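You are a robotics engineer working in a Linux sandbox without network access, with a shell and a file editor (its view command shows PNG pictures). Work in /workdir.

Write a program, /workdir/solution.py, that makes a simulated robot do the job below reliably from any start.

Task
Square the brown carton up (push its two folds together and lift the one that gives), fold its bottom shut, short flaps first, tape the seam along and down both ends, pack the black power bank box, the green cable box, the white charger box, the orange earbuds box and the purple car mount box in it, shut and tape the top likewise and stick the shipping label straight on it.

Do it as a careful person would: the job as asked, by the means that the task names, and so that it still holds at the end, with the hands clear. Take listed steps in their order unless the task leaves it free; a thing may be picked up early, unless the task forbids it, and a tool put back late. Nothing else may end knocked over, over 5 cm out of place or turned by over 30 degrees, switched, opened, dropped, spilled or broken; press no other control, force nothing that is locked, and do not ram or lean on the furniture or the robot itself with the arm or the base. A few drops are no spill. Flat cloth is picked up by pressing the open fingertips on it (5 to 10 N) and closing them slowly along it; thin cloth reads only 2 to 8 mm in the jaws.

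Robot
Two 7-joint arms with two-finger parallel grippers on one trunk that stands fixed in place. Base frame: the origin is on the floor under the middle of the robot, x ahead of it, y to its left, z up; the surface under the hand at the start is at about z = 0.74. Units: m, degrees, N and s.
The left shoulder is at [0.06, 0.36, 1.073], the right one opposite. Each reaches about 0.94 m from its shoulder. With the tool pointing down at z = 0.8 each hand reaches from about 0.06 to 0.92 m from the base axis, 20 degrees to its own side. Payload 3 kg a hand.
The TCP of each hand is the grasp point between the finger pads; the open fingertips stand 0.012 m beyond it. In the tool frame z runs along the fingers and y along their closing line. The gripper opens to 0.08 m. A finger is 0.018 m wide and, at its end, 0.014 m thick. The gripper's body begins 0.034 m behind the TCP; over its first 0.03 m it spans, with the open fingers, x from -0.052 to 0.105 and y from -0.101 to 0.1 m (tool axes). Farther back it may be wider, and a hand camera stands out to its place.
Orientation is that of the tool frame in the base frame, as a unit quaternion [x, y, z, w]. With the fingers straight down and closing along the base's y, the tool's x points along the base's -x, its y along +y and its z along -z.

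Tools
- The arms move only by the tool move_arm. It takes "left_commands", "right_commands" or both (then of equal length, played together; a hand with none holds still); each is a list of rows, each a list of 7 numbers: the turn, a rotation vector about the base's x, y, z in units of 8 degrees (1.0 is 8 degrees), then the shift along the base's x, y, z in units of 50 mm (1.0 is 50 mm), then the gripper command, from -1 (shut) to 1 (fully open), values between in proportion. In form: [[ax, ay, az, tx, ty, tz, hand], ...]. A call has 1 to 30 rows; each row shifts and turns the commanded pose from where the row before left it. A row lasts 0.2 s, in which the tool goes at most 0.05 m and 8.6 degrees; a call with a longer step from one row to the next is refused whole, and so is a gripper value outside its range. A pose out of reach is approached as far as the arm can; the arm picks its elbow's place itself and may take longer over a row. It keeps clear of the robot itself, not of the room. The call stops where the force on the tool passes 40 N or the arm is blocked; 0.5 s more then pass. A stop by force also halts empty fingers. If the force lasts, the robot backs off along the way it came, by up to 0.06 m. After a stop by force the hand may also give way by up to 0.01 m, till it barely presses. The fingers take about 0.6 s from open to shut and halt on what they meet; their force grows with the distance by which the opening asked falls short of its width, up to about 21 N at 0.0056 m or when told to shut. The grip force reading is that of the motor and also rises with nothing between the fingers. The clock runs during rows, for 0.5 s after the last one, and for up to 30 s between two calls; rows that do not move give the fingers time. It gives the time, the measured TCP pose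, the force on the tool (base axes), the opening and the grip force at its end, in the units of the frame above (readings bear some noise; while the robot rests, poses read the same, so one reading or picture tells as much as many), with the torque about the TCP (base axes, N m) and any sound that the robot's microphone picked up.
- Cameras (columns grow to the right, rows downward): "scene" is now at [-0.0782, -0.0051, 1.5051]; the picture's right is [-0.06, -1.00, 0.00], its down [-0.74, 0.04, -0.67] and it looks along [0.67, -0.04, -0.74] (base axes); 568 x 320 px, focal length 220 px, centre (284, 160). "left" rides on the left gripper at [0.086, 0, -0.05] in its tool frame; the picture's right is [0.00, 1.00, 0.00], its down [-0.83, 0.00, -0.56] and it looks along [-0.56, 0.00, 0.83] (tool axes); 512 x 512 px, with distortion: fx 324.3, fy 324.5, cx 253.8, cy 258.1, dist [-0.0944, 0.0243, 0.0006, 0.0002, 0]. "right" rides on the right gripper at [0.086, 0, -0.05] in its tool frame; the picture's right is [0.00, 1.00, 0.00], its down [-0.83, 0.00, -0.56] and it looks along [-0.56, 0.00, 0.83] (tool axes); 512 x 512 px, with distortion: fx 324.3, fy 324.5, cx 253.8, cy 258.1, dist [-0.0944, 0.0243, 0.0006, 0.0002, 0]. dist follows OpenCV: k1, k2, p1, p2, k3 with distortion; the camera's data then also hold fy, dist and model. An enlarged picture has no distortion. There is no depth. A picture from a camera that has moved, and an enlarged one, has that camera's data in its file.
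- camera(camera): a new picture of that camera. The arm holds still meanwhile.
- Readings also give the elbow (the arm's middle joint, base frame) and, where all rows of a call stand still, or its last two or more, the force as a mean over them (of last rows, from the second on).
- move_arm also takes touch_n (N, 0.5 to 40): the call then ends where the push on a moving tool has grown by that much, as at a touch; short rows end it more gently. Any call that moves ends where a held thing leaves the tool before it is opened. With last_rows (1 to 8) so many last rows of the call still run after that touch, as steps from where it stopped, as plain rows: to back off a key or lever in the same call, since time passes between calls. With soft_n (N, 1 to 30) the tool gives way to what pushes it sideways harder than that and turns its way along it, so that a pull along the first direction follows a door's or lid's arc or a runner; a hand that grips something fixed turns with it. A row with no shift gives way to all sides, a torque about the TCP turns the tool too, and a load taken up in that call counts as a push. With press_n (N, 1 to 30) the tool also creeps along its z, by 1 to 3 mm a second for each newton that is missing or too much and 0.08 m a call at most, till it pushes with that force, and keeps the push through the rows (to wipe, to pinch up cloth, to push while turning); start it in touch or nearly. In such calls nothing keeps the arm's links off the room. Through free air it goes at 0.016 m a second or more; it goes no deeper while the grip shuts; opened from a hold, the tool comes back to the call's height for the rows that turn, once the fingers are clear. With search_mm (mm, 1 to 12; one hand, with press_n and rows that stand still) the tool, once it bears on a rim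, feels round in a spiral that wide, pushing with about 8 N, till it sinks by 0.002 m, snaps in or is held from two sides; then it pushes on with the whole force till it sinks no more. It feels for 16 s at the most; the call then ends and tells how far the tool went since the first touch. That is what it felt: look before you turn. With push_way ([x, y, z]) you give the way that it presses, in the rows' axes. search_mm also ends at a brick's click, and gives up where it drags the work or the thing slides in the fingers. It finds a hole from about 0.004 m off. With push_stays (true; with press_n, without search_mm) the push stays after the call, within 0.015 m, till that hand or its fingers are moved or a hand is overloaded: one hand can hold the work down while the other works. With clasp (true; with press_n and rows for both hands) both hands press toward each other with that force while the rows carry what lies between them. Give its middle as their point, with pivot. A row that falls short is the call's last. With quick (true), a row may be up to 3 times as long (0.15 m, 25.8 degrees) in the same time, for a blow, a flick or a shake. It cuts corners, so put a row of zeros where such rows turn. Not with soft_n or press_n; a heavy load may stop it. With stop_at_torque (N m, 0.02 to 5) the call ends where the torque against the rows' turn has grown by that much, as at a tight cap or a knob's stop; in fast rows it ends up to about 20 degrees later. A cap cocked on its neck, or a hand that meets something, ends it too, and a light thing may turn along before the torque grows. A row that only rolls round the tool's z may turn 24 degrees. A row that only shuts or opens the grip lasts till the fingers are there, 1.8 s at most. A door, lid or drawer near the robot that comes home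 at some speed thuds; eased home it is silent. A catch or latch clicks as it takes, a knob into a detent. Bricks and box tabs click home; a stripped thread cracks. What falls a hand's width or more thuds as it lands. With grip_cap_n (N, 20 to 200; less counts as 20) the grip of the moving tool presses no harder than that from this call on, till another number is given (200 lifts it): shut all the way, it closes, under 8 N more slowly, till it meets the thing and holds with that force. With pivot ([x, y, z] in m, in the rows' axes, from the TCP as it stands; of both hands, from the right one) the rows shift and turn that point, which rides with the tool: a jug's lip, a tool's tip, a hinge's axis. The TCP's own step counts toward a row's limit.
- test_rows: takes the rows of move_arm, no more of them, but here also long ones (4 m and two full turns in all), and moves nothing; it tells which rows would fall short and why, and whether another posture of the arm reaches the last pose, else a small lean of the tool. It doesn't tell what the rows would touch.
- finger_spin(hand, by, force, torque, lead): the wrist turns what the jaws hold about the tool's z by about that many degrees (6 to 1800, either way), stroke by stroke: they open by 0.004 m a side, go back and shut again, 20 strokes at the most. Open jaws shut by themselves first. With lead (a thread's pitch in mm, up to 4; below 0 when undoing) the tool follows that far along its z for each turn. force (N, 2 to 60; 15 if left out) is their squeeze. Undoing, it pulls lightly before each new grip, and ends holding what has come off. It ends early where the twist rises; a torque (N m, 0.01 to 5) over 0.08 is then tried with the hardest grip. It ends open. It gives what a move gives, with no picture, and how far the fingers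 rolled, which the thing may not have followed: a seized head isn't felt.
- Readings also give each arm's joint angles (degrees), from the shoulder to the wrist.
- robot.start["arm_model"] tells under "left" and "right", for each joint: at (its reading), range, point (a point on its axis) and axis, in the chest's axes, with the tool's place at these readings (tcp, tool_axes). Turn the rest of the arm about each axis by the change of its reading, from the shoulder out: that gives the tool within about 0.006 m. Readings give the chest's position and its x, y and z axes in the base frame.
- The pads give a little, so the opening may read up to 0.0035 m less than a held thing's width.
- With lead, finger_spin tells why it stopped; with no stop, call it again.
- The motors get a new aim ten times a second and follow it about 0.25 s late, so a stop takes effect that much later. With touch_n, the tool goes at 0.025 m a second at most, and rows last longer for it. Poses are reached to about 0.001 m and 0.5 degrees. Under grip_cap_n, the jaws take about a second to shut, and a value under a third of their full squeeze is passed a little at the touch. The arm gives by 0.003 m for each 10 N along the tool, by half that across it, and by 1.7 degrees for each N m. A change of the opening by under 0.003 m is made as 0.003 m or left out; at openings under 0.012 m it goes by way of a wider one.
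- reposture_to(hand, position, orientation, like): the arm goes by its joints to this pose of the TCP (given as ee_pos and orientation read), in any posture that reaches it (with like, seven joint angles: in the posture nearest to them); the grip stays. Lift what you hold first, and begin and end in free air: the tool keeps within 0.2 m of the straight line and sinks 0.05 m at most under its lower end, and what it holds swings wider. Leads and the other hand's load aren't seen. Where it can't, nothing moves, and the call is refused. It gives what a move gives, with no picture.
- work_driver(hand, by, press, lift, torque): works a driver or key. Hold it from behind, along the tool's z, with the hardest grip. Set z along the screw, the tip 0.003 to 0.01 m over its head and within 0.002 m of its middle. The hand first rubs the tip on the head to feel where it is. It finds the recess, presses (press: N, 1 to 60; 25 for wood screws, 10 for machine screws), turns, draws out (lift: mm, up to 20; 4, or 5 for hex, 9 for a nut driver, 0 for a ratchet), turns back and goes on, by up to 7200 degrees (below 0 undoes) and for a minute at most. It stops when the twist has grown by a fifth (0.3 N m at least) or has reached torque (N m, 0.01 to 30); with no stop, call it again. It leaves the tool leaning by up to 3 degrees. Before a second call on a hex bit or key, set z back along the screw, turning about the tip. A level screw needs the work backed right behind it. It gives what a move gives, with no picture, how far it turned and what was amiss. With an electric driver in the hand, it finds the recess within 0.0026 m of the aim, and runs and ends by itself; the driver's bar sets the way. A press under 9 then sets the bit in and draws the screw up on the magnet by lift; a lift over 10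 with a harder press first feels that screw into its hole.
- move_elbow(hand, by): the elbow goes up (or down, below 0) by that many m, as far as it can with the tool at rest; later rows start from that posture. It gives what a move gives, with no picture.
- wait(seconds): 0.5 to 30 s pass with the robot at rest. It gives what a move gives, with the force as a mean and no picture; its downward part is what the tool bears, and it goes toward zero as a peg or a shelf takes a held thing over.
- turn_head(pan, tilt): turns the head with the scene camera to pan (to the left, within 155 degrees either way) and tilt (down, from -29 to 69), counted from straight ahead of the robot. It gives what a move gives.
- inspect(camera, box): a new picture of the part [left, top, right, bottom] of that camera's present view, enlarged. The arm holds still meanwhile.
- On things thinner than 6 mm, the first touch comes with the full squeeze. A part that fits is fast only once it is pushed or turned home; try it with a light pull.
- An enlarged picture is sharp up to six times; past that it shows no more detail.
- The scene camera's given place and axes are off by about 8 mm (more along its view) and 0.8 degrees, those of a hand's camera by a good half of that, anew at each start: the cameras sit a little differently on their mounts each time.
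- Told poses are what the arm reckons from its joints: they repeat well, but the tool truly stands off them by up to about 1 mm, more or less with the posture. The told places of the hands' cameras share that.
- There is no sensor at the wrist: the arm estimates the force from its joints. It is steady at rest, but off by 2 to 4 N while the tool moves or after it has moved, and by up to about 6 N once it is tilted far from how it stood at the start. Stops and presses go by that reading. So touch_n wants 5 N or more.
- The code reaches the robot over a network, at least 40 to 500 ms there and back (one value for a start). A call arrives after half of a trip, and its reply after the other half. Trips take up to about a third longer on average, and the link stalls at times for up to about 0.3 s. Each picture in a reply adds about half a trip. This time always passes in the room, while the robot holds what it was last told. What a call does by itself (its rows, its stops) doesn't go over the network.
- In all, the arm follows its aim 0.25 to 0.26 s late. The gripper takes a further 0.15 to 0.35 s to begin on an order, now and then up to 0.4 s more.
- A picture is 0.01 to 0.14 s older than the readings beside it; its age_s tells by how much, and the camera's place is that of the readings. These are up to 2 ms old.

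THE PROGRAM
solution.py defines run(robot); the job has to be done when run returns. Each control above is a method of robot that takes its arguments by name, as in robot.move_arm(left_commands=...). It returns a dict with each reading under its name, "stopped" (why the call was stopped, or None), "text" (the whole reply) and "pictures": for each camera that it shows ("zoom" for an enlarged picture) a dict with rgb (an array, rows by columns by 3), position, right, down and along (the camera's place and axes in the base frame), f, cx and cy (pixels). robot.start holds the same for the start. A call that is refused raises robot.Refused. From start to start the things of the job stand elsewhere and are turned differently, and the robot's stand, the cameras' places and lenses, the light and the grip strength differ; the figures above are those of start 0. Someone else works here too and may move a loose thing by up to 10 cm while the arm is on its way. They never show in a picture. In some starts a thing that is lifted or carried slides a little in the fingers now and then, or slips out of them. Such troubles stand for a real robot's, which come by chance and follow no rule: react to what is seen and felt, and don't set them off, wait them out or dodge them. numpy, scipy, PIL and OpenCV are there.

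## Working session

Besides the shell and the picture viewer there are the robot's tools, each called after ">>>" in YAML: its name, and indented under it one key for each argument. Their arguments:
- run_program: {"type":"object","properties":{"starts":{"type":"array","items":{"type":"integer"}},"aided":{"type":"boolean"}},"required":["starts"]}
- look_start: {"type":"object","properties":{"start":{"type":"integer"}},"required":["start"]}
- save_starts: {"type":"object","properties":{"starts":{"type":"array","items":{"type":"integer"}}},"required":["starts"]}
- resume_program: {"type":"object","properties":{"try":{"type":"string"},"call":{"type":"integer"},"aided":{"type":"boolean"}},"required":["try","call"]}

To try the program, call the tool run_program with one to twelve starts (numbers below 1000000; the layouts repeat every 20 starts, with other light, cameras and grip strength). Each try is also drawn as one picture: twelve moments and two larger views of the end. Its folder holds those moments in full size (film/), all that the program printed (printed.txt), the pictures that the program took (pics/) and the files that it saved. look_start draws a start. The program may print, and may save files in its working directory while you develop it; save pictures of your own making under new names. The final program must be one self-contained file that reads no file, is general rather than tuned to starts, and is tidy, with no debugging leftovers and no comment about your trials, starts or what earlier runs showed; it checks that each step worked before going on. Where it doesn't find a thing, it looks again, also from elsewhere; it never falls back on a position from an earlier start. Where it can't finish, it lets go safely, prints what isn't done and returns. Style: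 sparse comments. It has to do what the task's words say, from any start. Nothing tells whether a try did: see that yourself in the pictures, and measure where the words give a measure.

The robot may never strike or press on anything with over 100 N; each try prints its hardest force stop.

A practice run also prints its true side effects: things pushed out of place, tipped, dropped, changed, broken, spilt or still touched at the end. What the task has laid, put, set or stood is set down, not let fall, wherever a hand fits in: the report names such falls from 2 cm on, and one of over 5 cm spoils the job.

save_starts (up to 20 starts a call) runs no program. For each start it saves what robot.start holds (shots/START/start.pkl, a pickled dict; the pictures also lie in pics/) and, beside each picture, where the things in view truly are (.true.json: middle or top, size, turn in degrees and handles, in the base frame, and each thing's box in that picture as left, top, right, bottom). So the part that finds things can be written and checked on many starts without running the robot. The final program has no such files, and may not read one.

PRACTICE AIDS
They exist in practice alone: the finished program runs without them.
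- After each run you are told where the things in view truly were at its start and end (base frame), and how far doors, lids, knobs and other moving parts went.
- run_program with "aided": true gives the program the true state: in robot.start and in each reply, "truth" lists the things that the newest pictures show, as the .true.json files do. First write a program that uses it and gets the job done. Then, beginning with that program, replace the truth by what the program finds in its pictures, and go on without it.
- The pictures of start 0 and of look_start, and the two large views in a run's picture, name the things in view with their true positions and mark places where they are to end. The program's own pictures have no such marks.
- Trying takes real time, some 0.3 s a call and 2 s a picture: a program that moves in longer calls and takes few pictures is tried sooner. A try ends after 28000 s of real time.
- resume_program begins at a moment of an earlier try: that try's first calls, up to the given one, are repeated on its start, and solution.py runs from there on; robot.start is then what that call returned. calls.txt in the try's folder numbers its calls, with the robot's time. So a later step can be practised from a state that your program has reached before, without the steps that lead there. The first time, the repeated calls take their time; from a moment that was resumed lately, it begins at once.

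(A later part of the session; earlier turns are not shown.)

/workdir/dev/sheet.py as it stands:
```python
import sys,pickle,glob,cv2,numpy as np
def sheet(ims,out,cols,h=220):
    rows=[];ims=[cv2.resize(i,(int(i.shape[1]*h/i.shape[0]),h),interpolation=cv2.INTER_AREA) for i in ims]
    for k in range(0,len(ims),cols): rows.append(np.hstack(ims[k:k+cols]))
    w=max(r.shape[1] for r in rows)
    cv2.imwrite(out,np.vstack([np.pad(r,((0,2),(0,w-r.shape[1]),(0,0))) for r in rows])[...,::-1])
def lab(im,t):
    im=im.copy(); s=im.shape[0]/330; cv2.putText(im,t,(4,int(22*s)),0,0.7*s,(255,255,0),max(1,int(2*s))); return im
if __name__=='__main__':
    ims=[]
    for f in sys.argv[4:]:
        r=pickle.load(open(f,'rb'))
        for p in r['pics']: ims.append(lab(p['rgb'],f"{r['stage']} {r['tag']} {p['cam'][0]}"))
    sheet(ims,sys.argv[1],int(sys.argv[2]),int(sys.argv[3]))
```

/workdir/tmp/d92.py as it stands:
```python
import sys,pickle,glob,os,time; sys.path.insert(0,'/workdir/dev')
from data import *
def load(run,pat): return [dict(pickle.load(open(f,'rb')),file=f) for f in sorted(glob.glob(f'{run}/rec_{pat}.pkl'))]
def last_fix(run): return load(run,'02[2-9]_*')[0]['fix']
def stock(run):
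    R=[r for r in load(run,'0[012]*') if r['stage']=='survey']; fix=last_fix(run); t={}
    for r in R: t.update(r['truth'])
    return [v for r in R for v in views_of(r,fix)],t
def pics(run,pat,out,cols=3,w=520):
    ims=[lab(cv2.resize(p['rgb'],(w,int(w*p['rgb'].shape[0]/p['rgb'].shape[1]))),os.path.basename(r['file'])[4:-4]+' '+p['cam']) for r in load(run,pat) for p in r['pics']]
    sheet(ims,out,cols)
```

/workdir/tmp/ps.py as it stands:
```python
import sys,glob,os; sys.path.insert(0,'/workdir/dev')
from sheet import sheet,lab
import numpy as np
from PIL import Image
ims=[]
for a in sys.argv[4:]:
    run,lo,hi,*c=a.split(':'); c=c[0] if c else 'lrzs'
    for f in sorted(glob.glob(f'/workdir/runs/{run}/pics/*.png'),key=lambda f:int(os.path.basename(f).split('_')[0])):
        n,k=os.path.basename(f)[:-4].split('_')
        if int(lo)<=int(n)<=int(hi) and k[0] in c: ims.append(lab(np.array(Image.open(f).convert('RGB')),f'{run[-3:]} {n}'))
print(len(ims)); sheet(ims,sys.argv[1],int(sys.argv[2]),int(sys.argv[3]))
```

View /workdir/tmp/a.png

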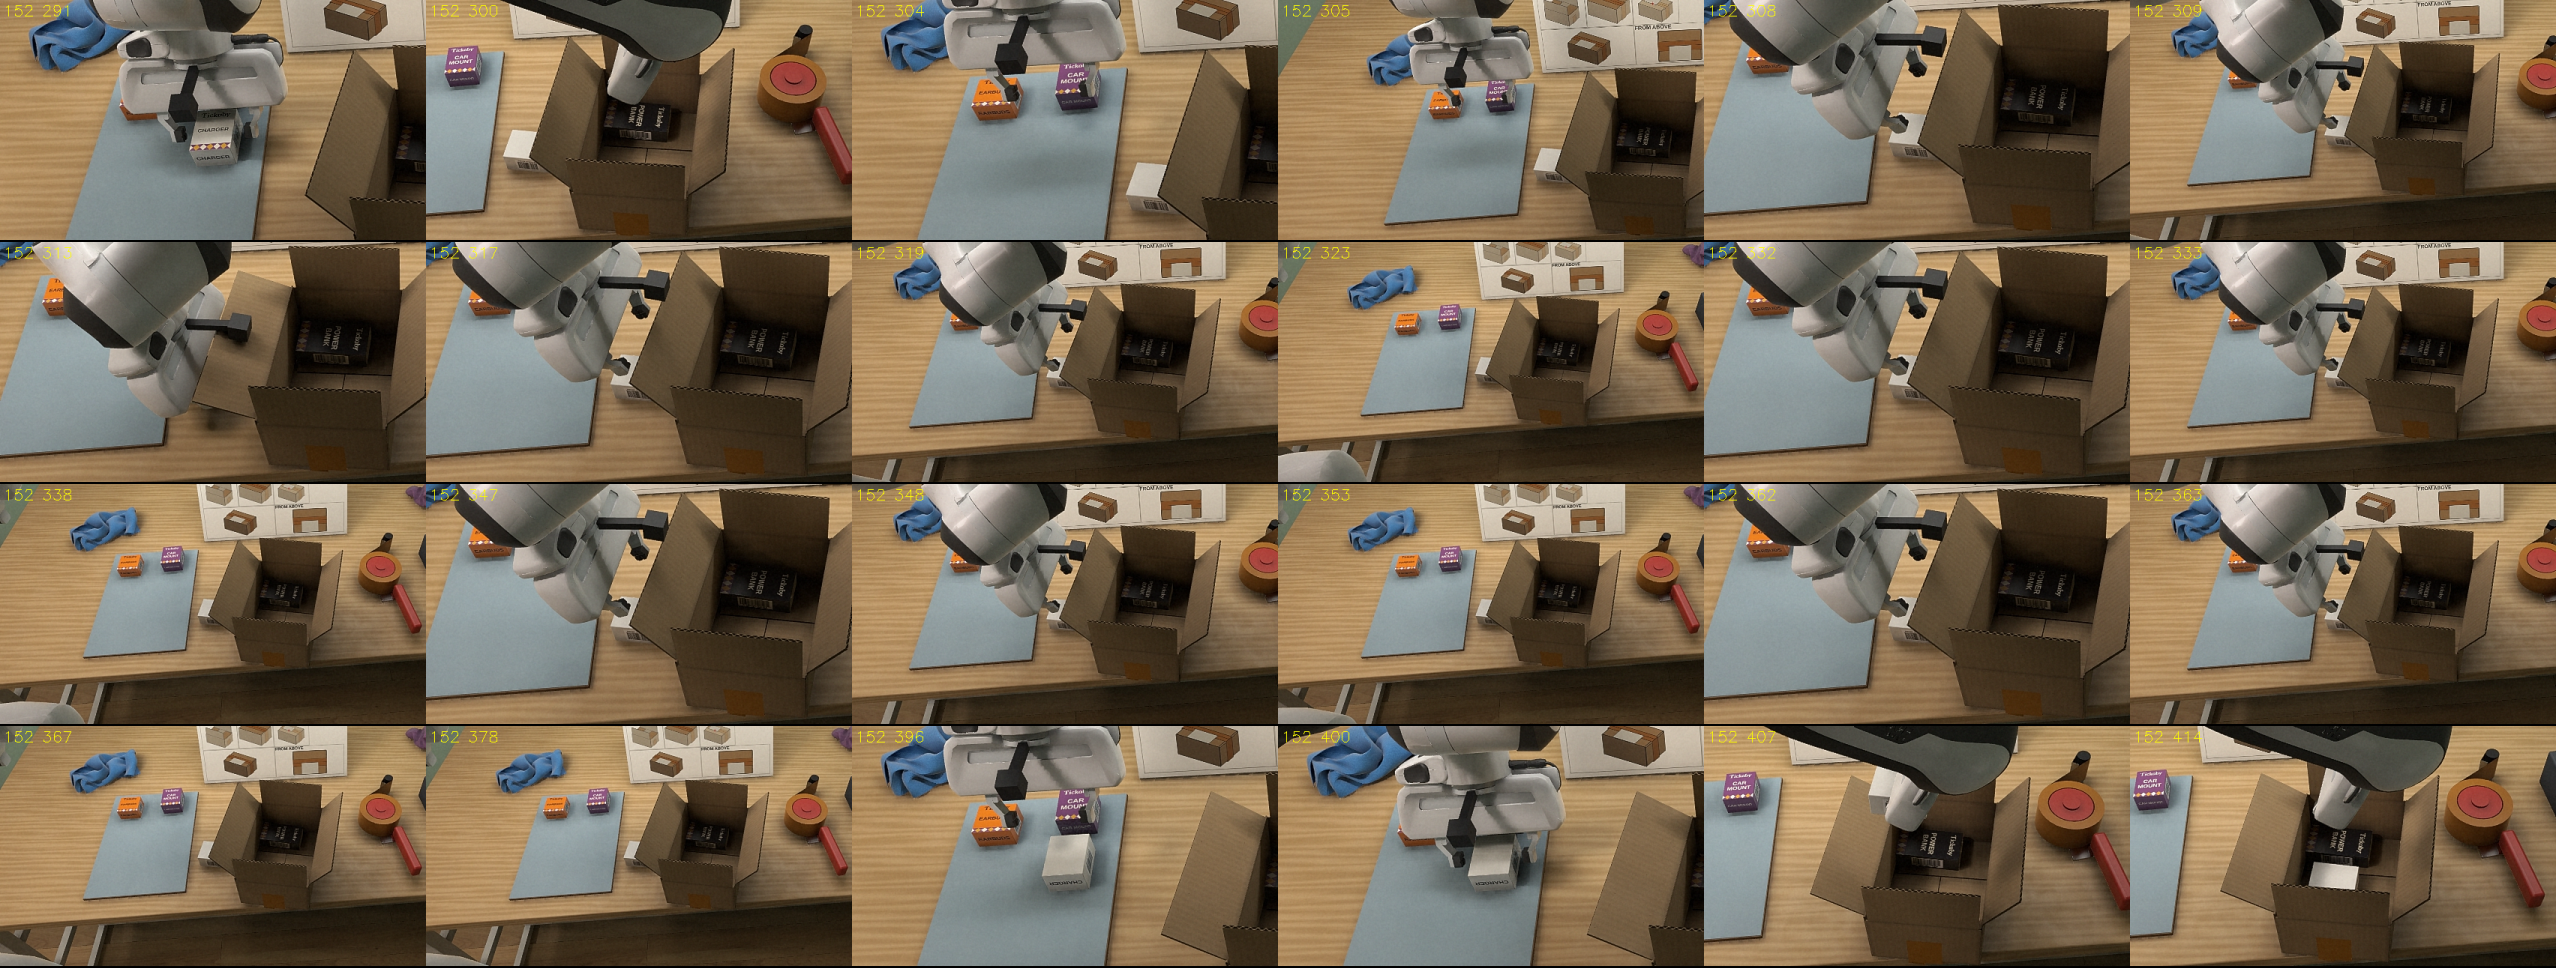

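View /workdir/tmp/m.png

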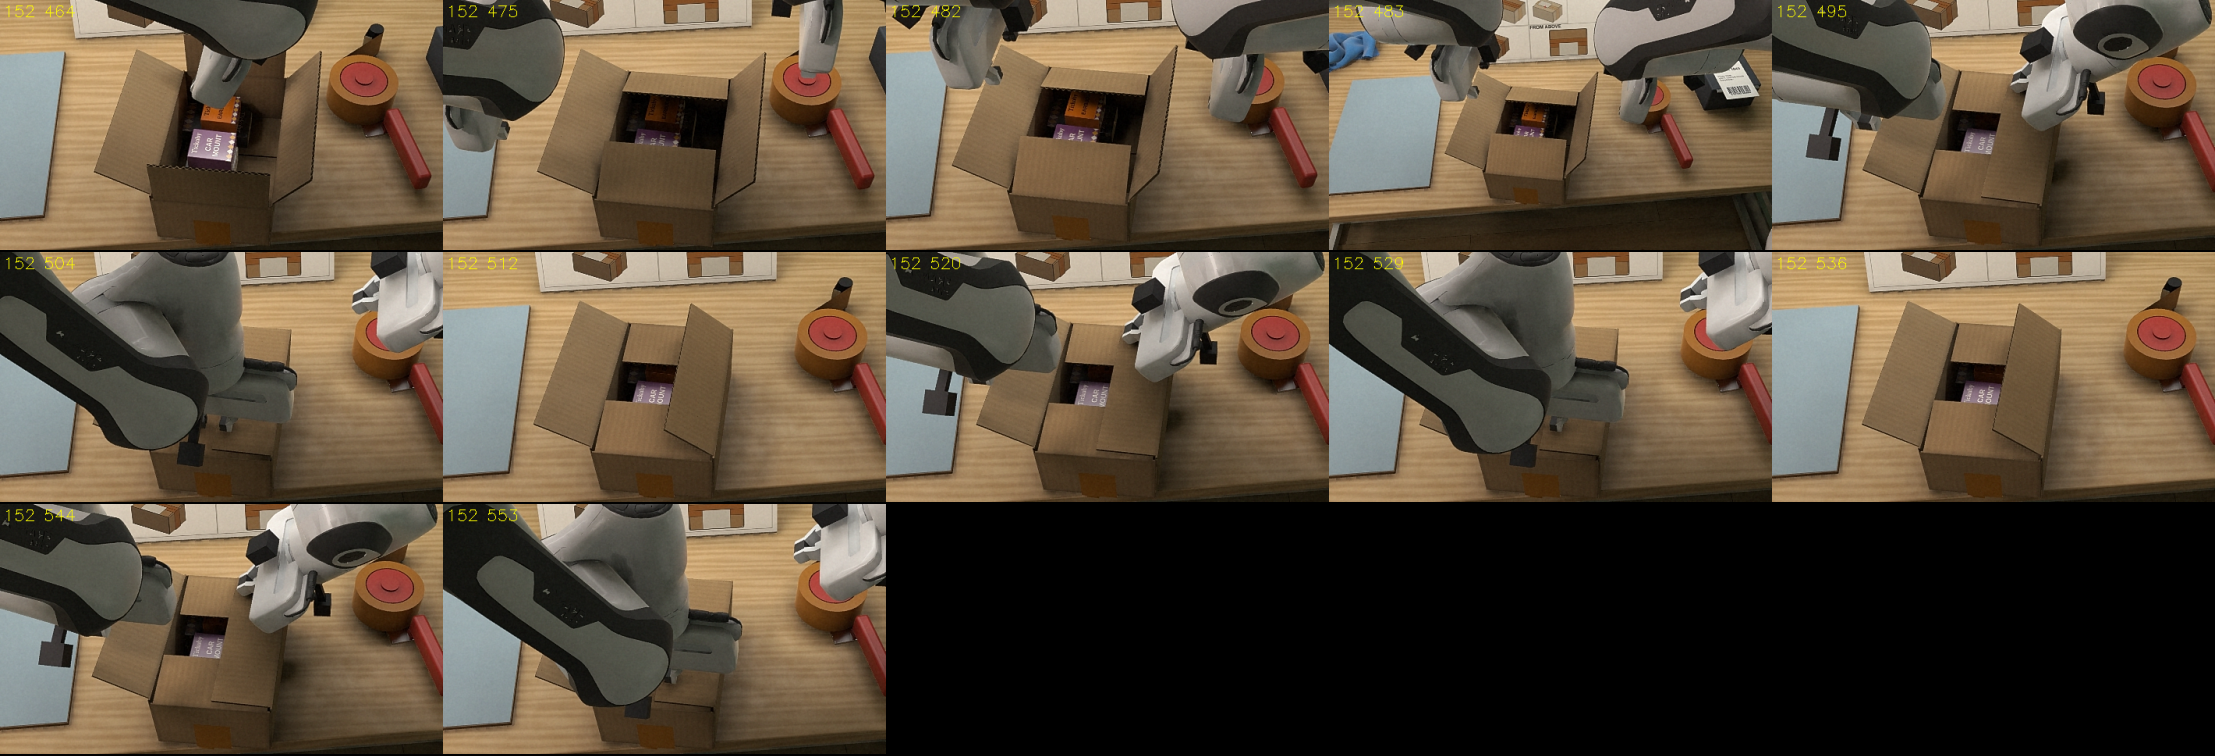

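```bash
cd /workdir/tmp; python3 ps.py a.png 8 200 095_start163:470:900:z; ls ../runs/095_start163/pics | grep png | awk -F_ '$1>470' | tr '\n' ' ' | sed 's/\.png//g; s/_right/r/g; s/_zoom/z/g; s/_left/l/g'
```

```text
61
488l 489r 490z 498l 499r 500z 503l 504z 507l 508z 513l 514z 526l 527z 531l 532z 535l 536z 539l 540z 541z 543l 544z 547l 548z 553l 554z 566l 567z 571l 572z 575l 576z 581l 582z 588l 589z 592l 593z 596l 597z 602l 603z 616l 617z 620l 621z 624l 625z 630l 631z 637l 638z 648l 649r 650z 655l 656r 657z 666l 667r 668z 674l 675r 676z 677z 682r 683z 684z 689r 690z 691z 693r 694z 695z 697r 698z 699z 702r 703z 706r 707z 708z 711r 712z 716r 717z 718z 723l 724r 725z 728r 729z 732r 733z 737r 738z 740r 741z 753r 754z 767l 768r 769z 770z 774r 775z 796r 797z 803l 804r 805z 807l 810r 811z 814r 815z 816z 823l 824z 856l 857z 
```

View /workdir/tmp/a.png

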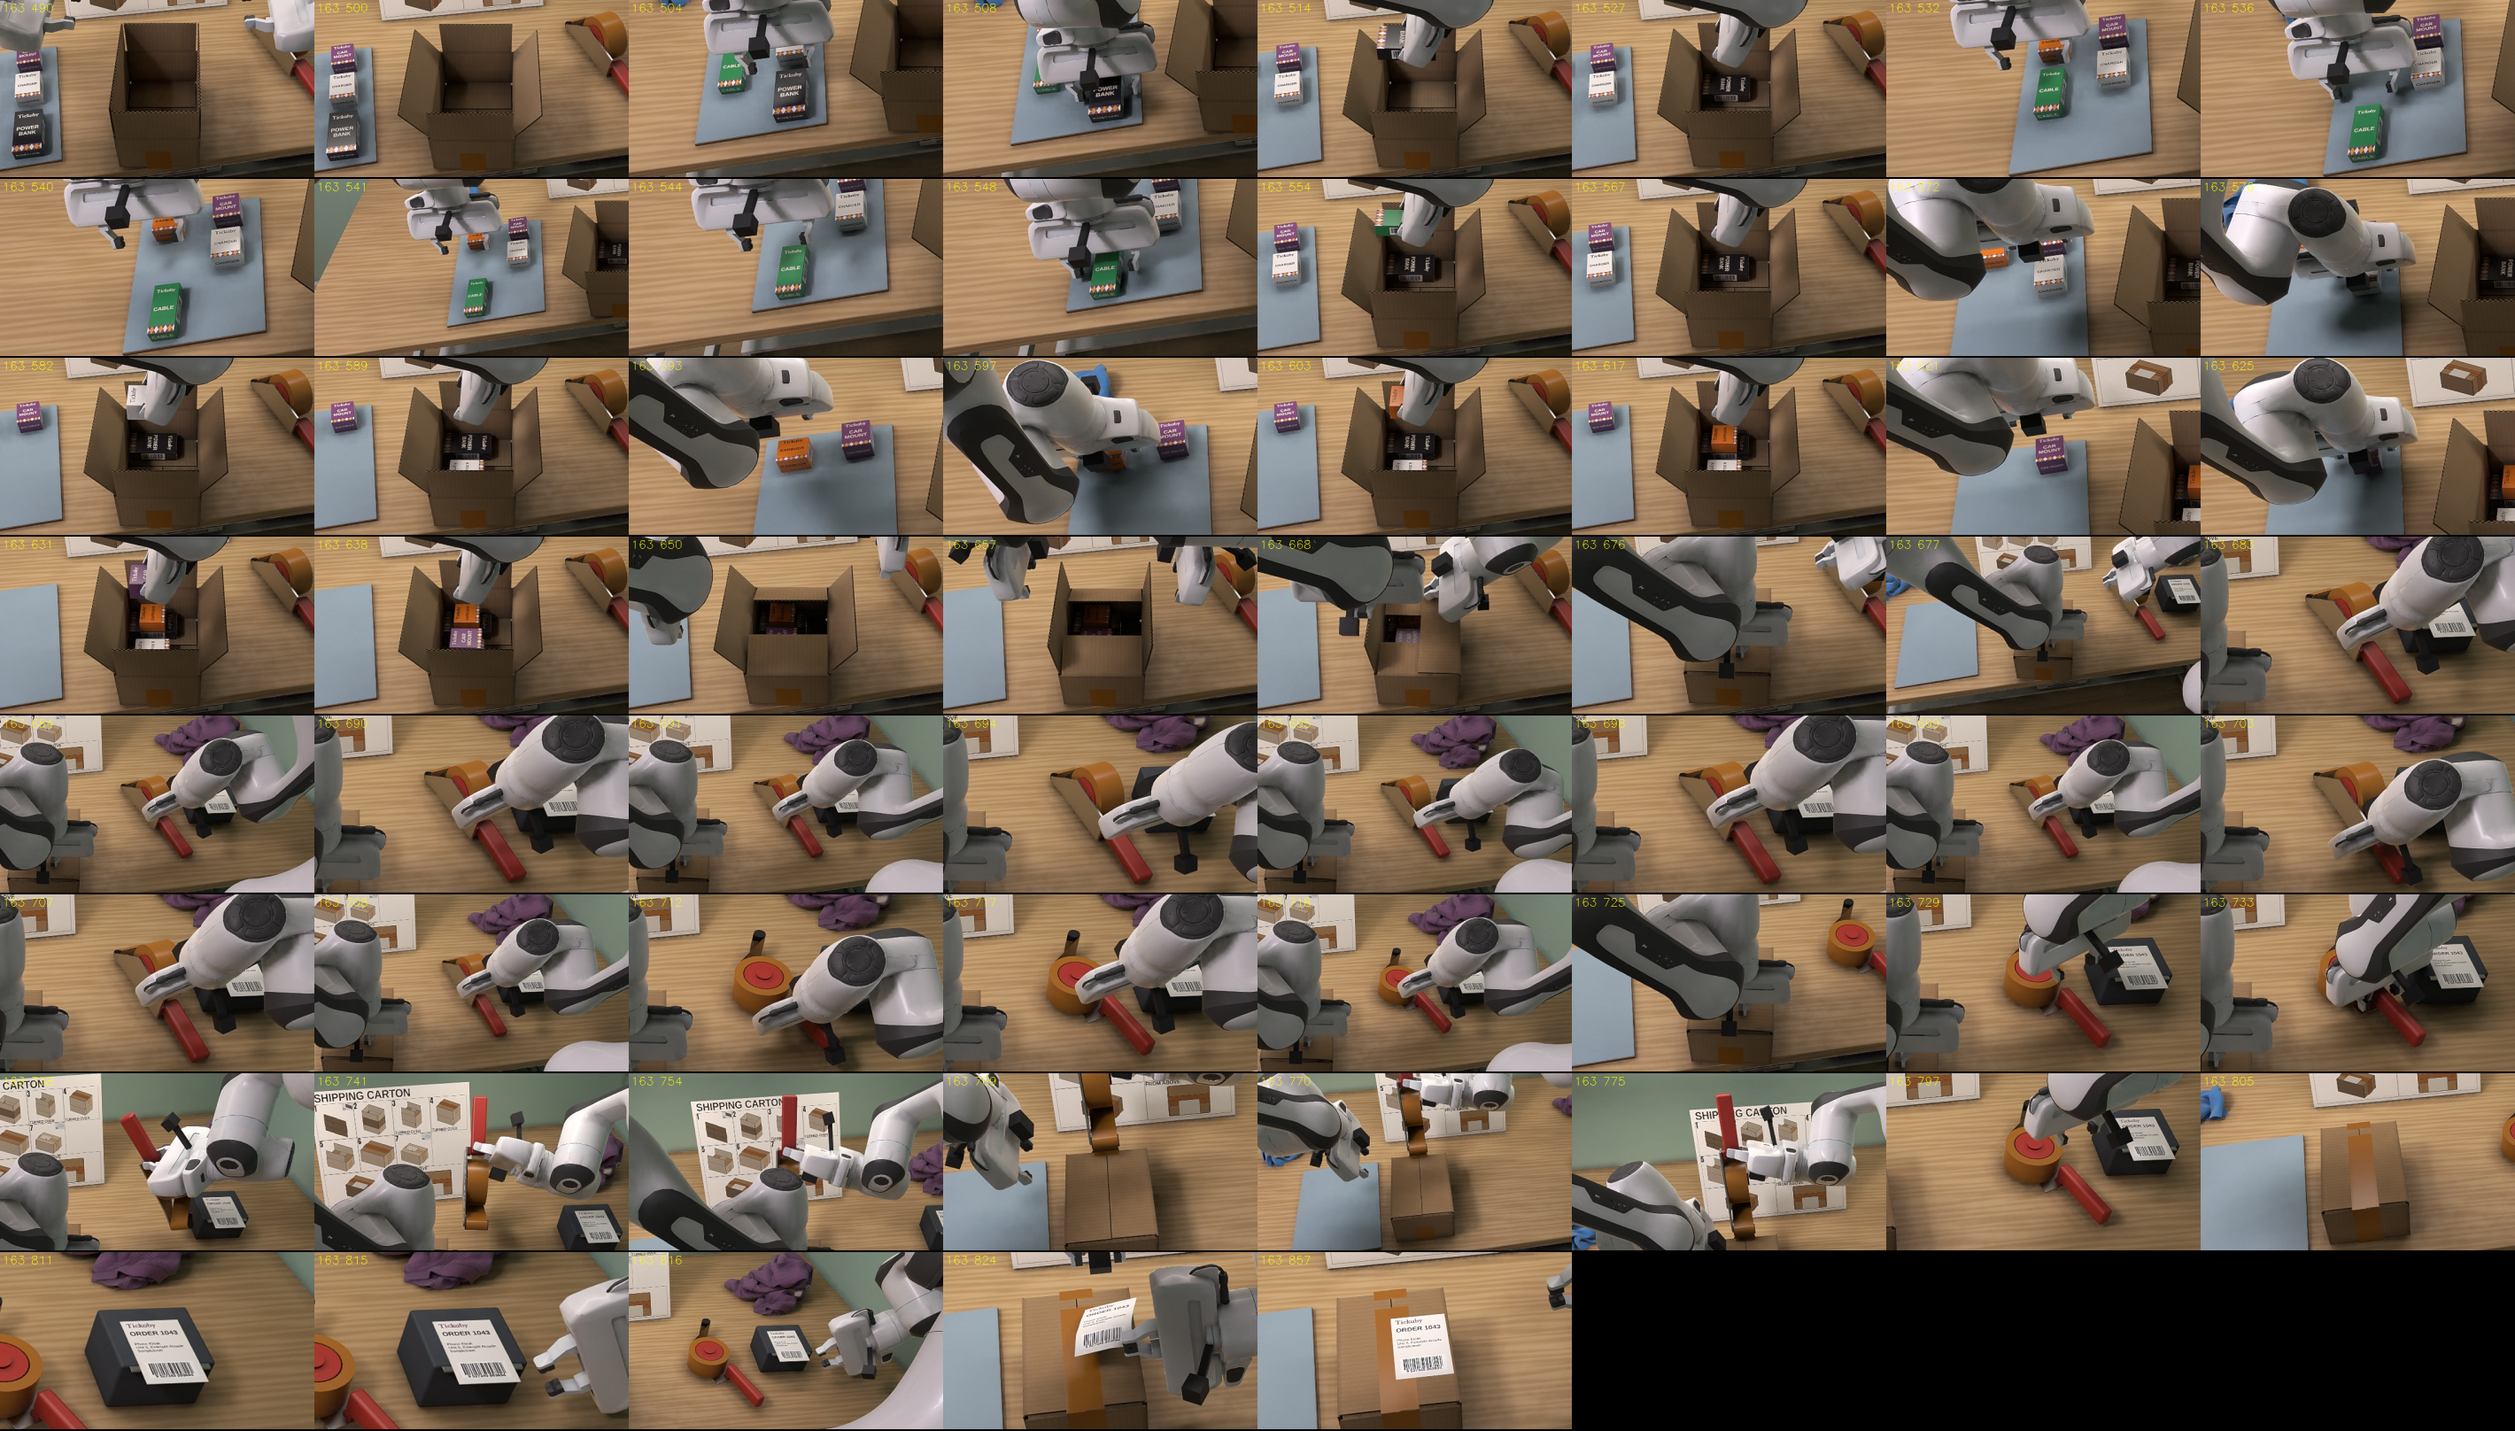

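```bash
cd /workdir/tmp; cat > fin.py <<'EOF'
import sys,glob,os; sys.path.insert(0,'/workdir/dev')
from sheet import sheet,lab
import numpy as np
from PIL import Image
ims=[]
for run in sys.argv[2:]:
    fs=sorted(glob.glob(f'/workdir/runs/{run}/pics/*_zoom.png'),key=lambda f:int(os.path.basename(f).split('_')[0]))
    im=np.array(Image.open(fs[-1]).convert('RGB')); h,w=im.shape[:2]
    ims.append(lab(np.ascontiguousarray(im[:,w//2-h//2:w//2+h//2]),run[-3:]))
sheet(ims,sys.argv[1],4,420)
EOF
python3 fin.py a.png $(cd ../runs; ls -d 095_*); python3 ps.py m.png 8 200 095_start163:108:300:z; cat tapes.py
```

```text
31
from d92 import *
def face(v,K,kind):
    s=0.001
    if kind=='top':
        x,y=np.meshgrid(np.arange(.125,-.125,-s*1.5),np.arange(.09,-.09,-s),indexing='ij'); P=np.dstack([x,y,0*x+.003])
    else:
        z,y=np.meshgrid(np.arange(.01,-.11,-s),np.arange(.09,-.09,-s),indexing='ij'); P=np.dstack([0*z+(END if kind=='far' else -END),y,z])
    return show(v.sample(v.pixels(at(K,P))))
def tape_sets(run):
    files=sorted(glob.glob(run+'/rec_*.pkl'))
    for i,f in enumerate(files):
        if f.endswith('see_tape.pkl'):
            b=pickle.load(open(f,'rb')); j=i-1
            while not any(p['cam']=='left' for p in pickle.load(open(files[j],'rb'))['pics']): j-=1
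            a=pickle.load(open(files[j],'rb'))
            yield os.path.basename(f)[4:7],b['guess'],views_of(a,a['fix']),views_of(b,b['fix']),a,b
if __name__=='__main__':
    ims=[]
    for run in sys.argv[2:]:
        for n,K,va,vb,a,b in tape_sets('/workdir/runs/'+run):
            im=np.vstack([face(vb[0],K,'far')[::-1],face(va[2],K,'top'),face(va[2],K,'near')])
            im=np.clip(im*(200/np.percentile(im,97)),0,255).astype(np.uint8)
            ims.append(lab(im,run[-3:]+'.'+n))
    sheet(ims,sys.argv[1],9,340)
```

View /workdir/tmp/a.png

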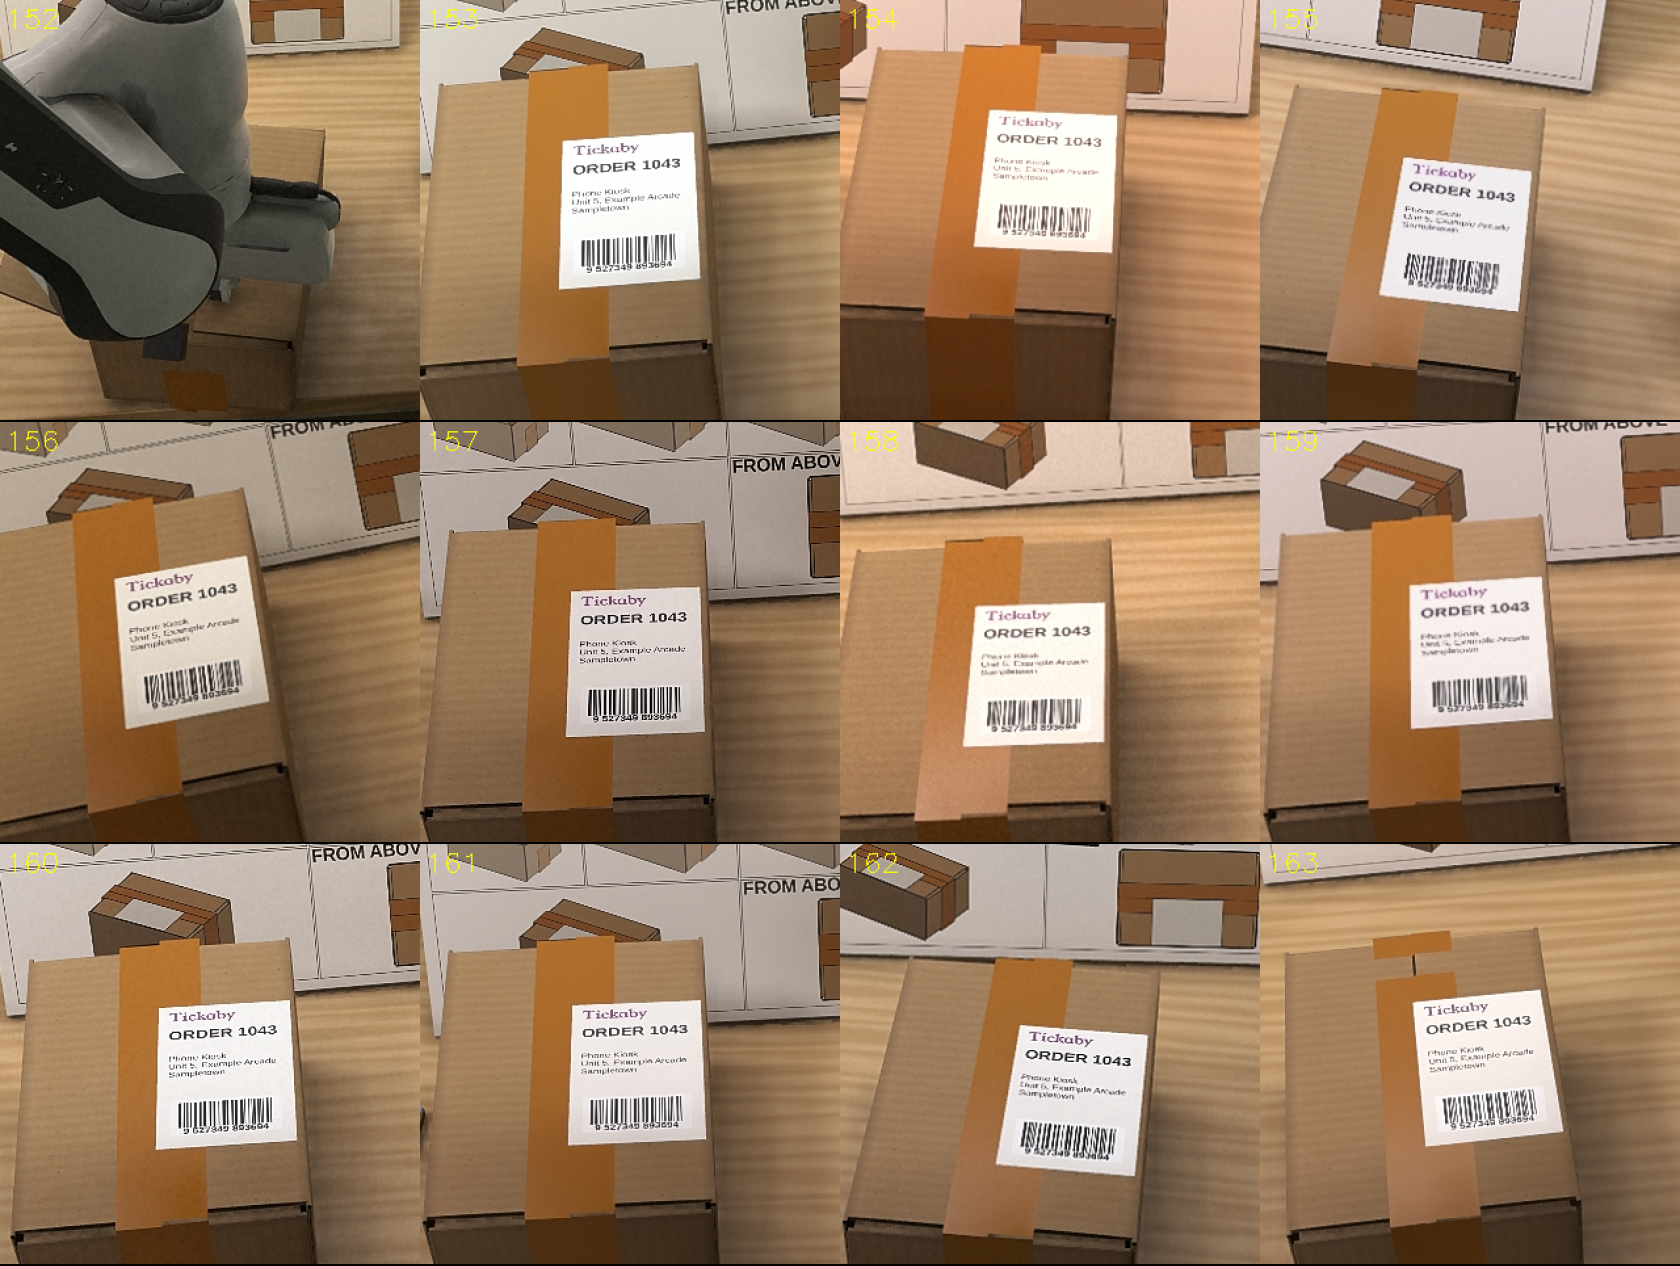

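View /workdir/tmp/m.png

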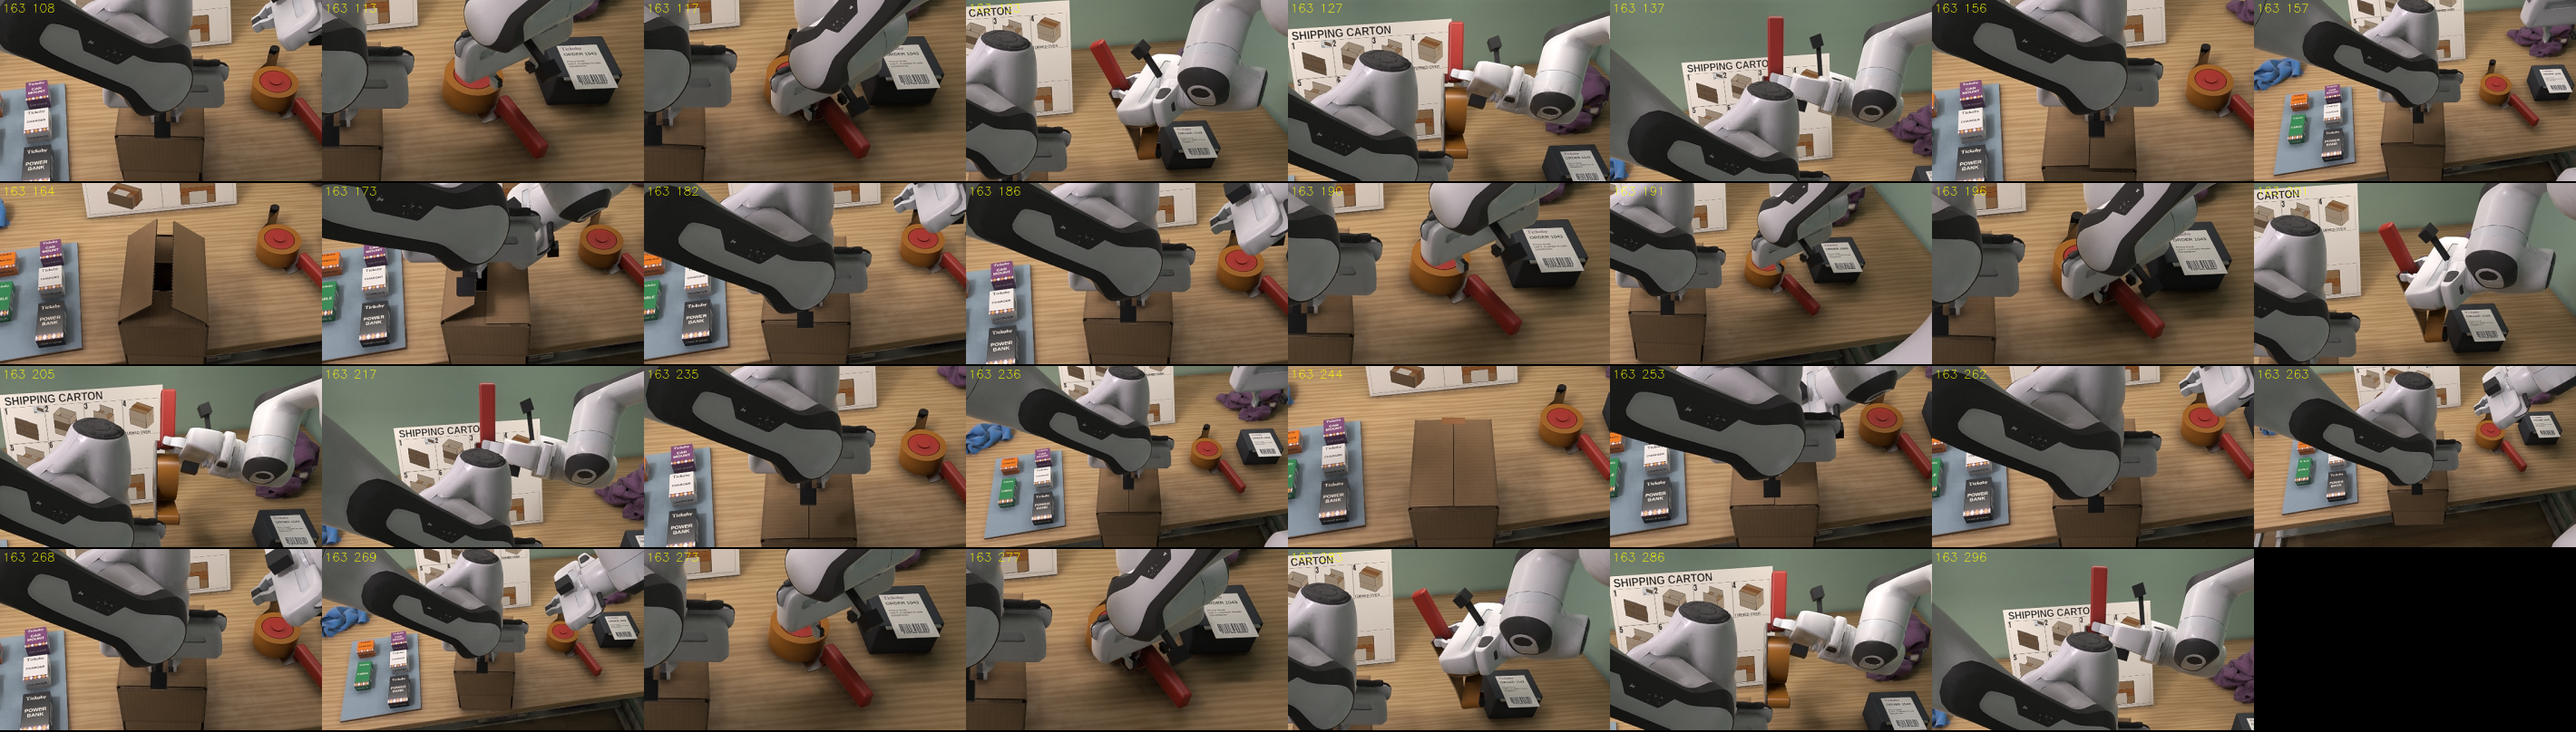

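```bash
cd /workdir; grep -n "no tape comes" runs/09[234]_*/log.txt | cut -c1-120; n=$(grep -n "no tape comes" runs/094_start148/log.txt | head -1 | cut -d: -f1); sed -n "$((n-26)),$((n+12))p" runs/094_start148/log.txt | cut -c1-230
```

```text
runs/092_start106/log.txt:435:   !! tape_far_end Stuck('no tape comes off the gun') 
runs/092_start106/log.txt:513:   !! tape_far_end Stuck('no tape comes off the gun') 
runs/092_start110/log.txt:419:   !! tape_far_end Stuck('no tape comes off the gun') 
runs/092_start110/log.txt:510:   !! tape_far_end Stuck('no tape comes off the gun') 
runs/092_start119/log.txt:114:   !! tape_far_end Stuck('no tape comes off the gun') 
runs/094_start148/log.txt:138:   !! tape_far_end Stuck('no tape comes off on the flaps') 
#129 t264 tape_far_end:1294 | r [0.799,-0.058,0.964] e[0,0,0] 0d F[2.1,0.2,0.3] g22.1 N22.9 q[-17,59,40,84,97,57,77] 
#130 t266 tape_far_end:1297 | r [0.785,-0.058,0.965] e[2,-2,1] 1d F[5.1,0.5,-1.1] g22.1 
      mark [0.1138, -0.058, 90.0, 45.0, 2.0, 0.0] M-0.31 tw0.0  
#131 t267 tape_far_end:1297 | r [0.786,-0.058,0.965] e[2,-3,1] 1d F[5.1,-0.1,-0.9] g22.1 
      mark [0.1138, -0.058, 90.0, 45.0, 3.0, 0.0] M-0.29 tw0.0  
#132 t269 tape_far_end:1297 | r [0.786,-0.058,0.965] e[2,-3,1] 1d F[5.5,-0.1,-1.2] g22.4 
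      mark [0.1138, -0.058, 90.0, 45.0, 4.0, 0.0] M-0.37 tw1.0  
#133 t270 tape_far_end:1297 | r [0.786,-0.058,0.965] e[2,-3,1] 1d F[5.2,-0.5,-1.5] g22.4 
      mark [0.1138, -0.058, 90.0, 45.0, 5.0, 0.0] M-0.41 tw1.0  
#134 t272 tape_far_end:1297 | r [0.786,-0.059,0.965] e[2,-3,1] 1d F[5.3,-0.9,-1.2] g22.8 
      mark [0.1138, -0.058, 90.0, 45.0, 6.0, 0.0] M-0.43 tw2.3  
#135 t273 tape_far_end:1302 | r [0.785,-0.058,0.982] e[2,-3,0] 1d F[4.9,-0.5,-1.3] g23.8 rip
      mark [0.1138, -0.04, 90.0, 45.0, 7.5, 0.0] M-0.5 tw5.5 rip 
#136 t276 tape_far_end:1305 | r [0.774,-0.054,1.038] e[0,0,1] 0d F[-0.4,0.8,-1.5] g23.1 rip
      mark [0.1138, 0.0025, 90.0, 40.0, 10.0, 0.0] M0.04 tw3.2 rip 
#137 t281 tape_far_end:1306 | r [0.722,-0.045,1.095] e[0,-1,0] 0d F[-1.7,0.8,-0.8] g22.1 
      mark [0.1068, 0.0025, 0.0, 25.0, 0.0, 0.014] M0.13 tw0.0  
   held [-47.2, -16.5, 5.0] -11.2 true [-43.9, -16.5, 2.3] -14.7
#140 t284 tape_far_end:1310 | r [0.725,-0.046,1.084] e[0,1,0] 0d F[0.0,-0.7,2.3] g22.1 
      mark [0.1068, 0.0025, 0.0, 25.0, 0.0, -0.002] M0.31 tw0.0  
#141 t285 tape_far_end:1311 | r [0.707,-0.042,1.086] e[0,1,1] 1d F[1.7,-1.3,7.7] g22.1 
      mark [0.0888, 0.0025, 0.0, 25.0, -2.0, -0.001] M0.78 tw0.0  
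#142 t289 tape_far_end:1311 | r [0.641,-0.029,1.093] e[0,1,2] 1d F[2.7,-2.0,9.2] g22.1 
      mark [0.03, 0.0025, 0.0, 22.0, -3.5, 0.0] M0.83 tw0.0  
#143 t290 tape_far_end:1312 | r [0.641,-0.029,1.107] e[0,1,0] 0d F[0.0,-1.1,1.2] g21.8 
      mark [0.036, 0.0025, 0.0, 20.0, 0.0, 0.012] M0.42 tw0.0  
   !! tape_far_end Stuck('no tape comes off on the flaps') 
===== start_over  #143 00:12:14
#144 t292 feel:277 | r [0.641,-0.029,1.122] e[0,1,0] 0d F[-0.2,-1.1,0.7] g21.8 
#145 t293 return_gun:1250 | r [0.642,-0.03,1.137] e[0,0,0] 0d F[1.0,-0.5,0.9] g21.8 N22.8 
#146 t294 return_gun:1251 | r [0.613,-0.176,1.167] e[0,2,0] 0d F[0.3,2.1,-0.3] g21.8 snap
#147 t300 carry:1159 | r [0.548,-0.357,0.86] e[-1,0,1] 0d F[2.3,-0.6,-3.1] g22.1 N22.7 q[-36,15,35,139,-27,30,11] 
#148 t302 return_gun:1253 | r [0.549,-0.357,0.818] e[0,0,-1] 0d F[0.4,0.3,-0.8] g22.1 
#149 t304 feel:277 | r [0.549,-0.357,0.779] e[0,0,0] 0d F[-0.1,0.2,0.4] g22.1 
#150 t307 return_gun:1256 | r [0.549,-0.357,0.779] e[0,0,0] 0d F[-0.7,-0.1,3.8] g50.2 
#151 t309 return_gun:1257 | r [0.549,-0.357,0.878] e[1,0,-1] 0d F[-0.8,0.2,3.7] g50.2 q[-38,12,38,139,-23,32,8] 
#152 t311 park:260 | r [0.42,-0.38,1.13] e[0,0,0] 0d F[1.2,0.0,0.6] g50.2 q[-36,-41,26,143,18,75,-20] 
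#153 repose right [-12, -36, 8, 144, 5, 72, -8] [-13, -36, 8, 144, 5, 72, -8] None
   carton [0.511,-0.0] -9.7 flaps [93,89,80,86] looks 3 err [-3,0] 0.3 true [90,90,90,90] 
```

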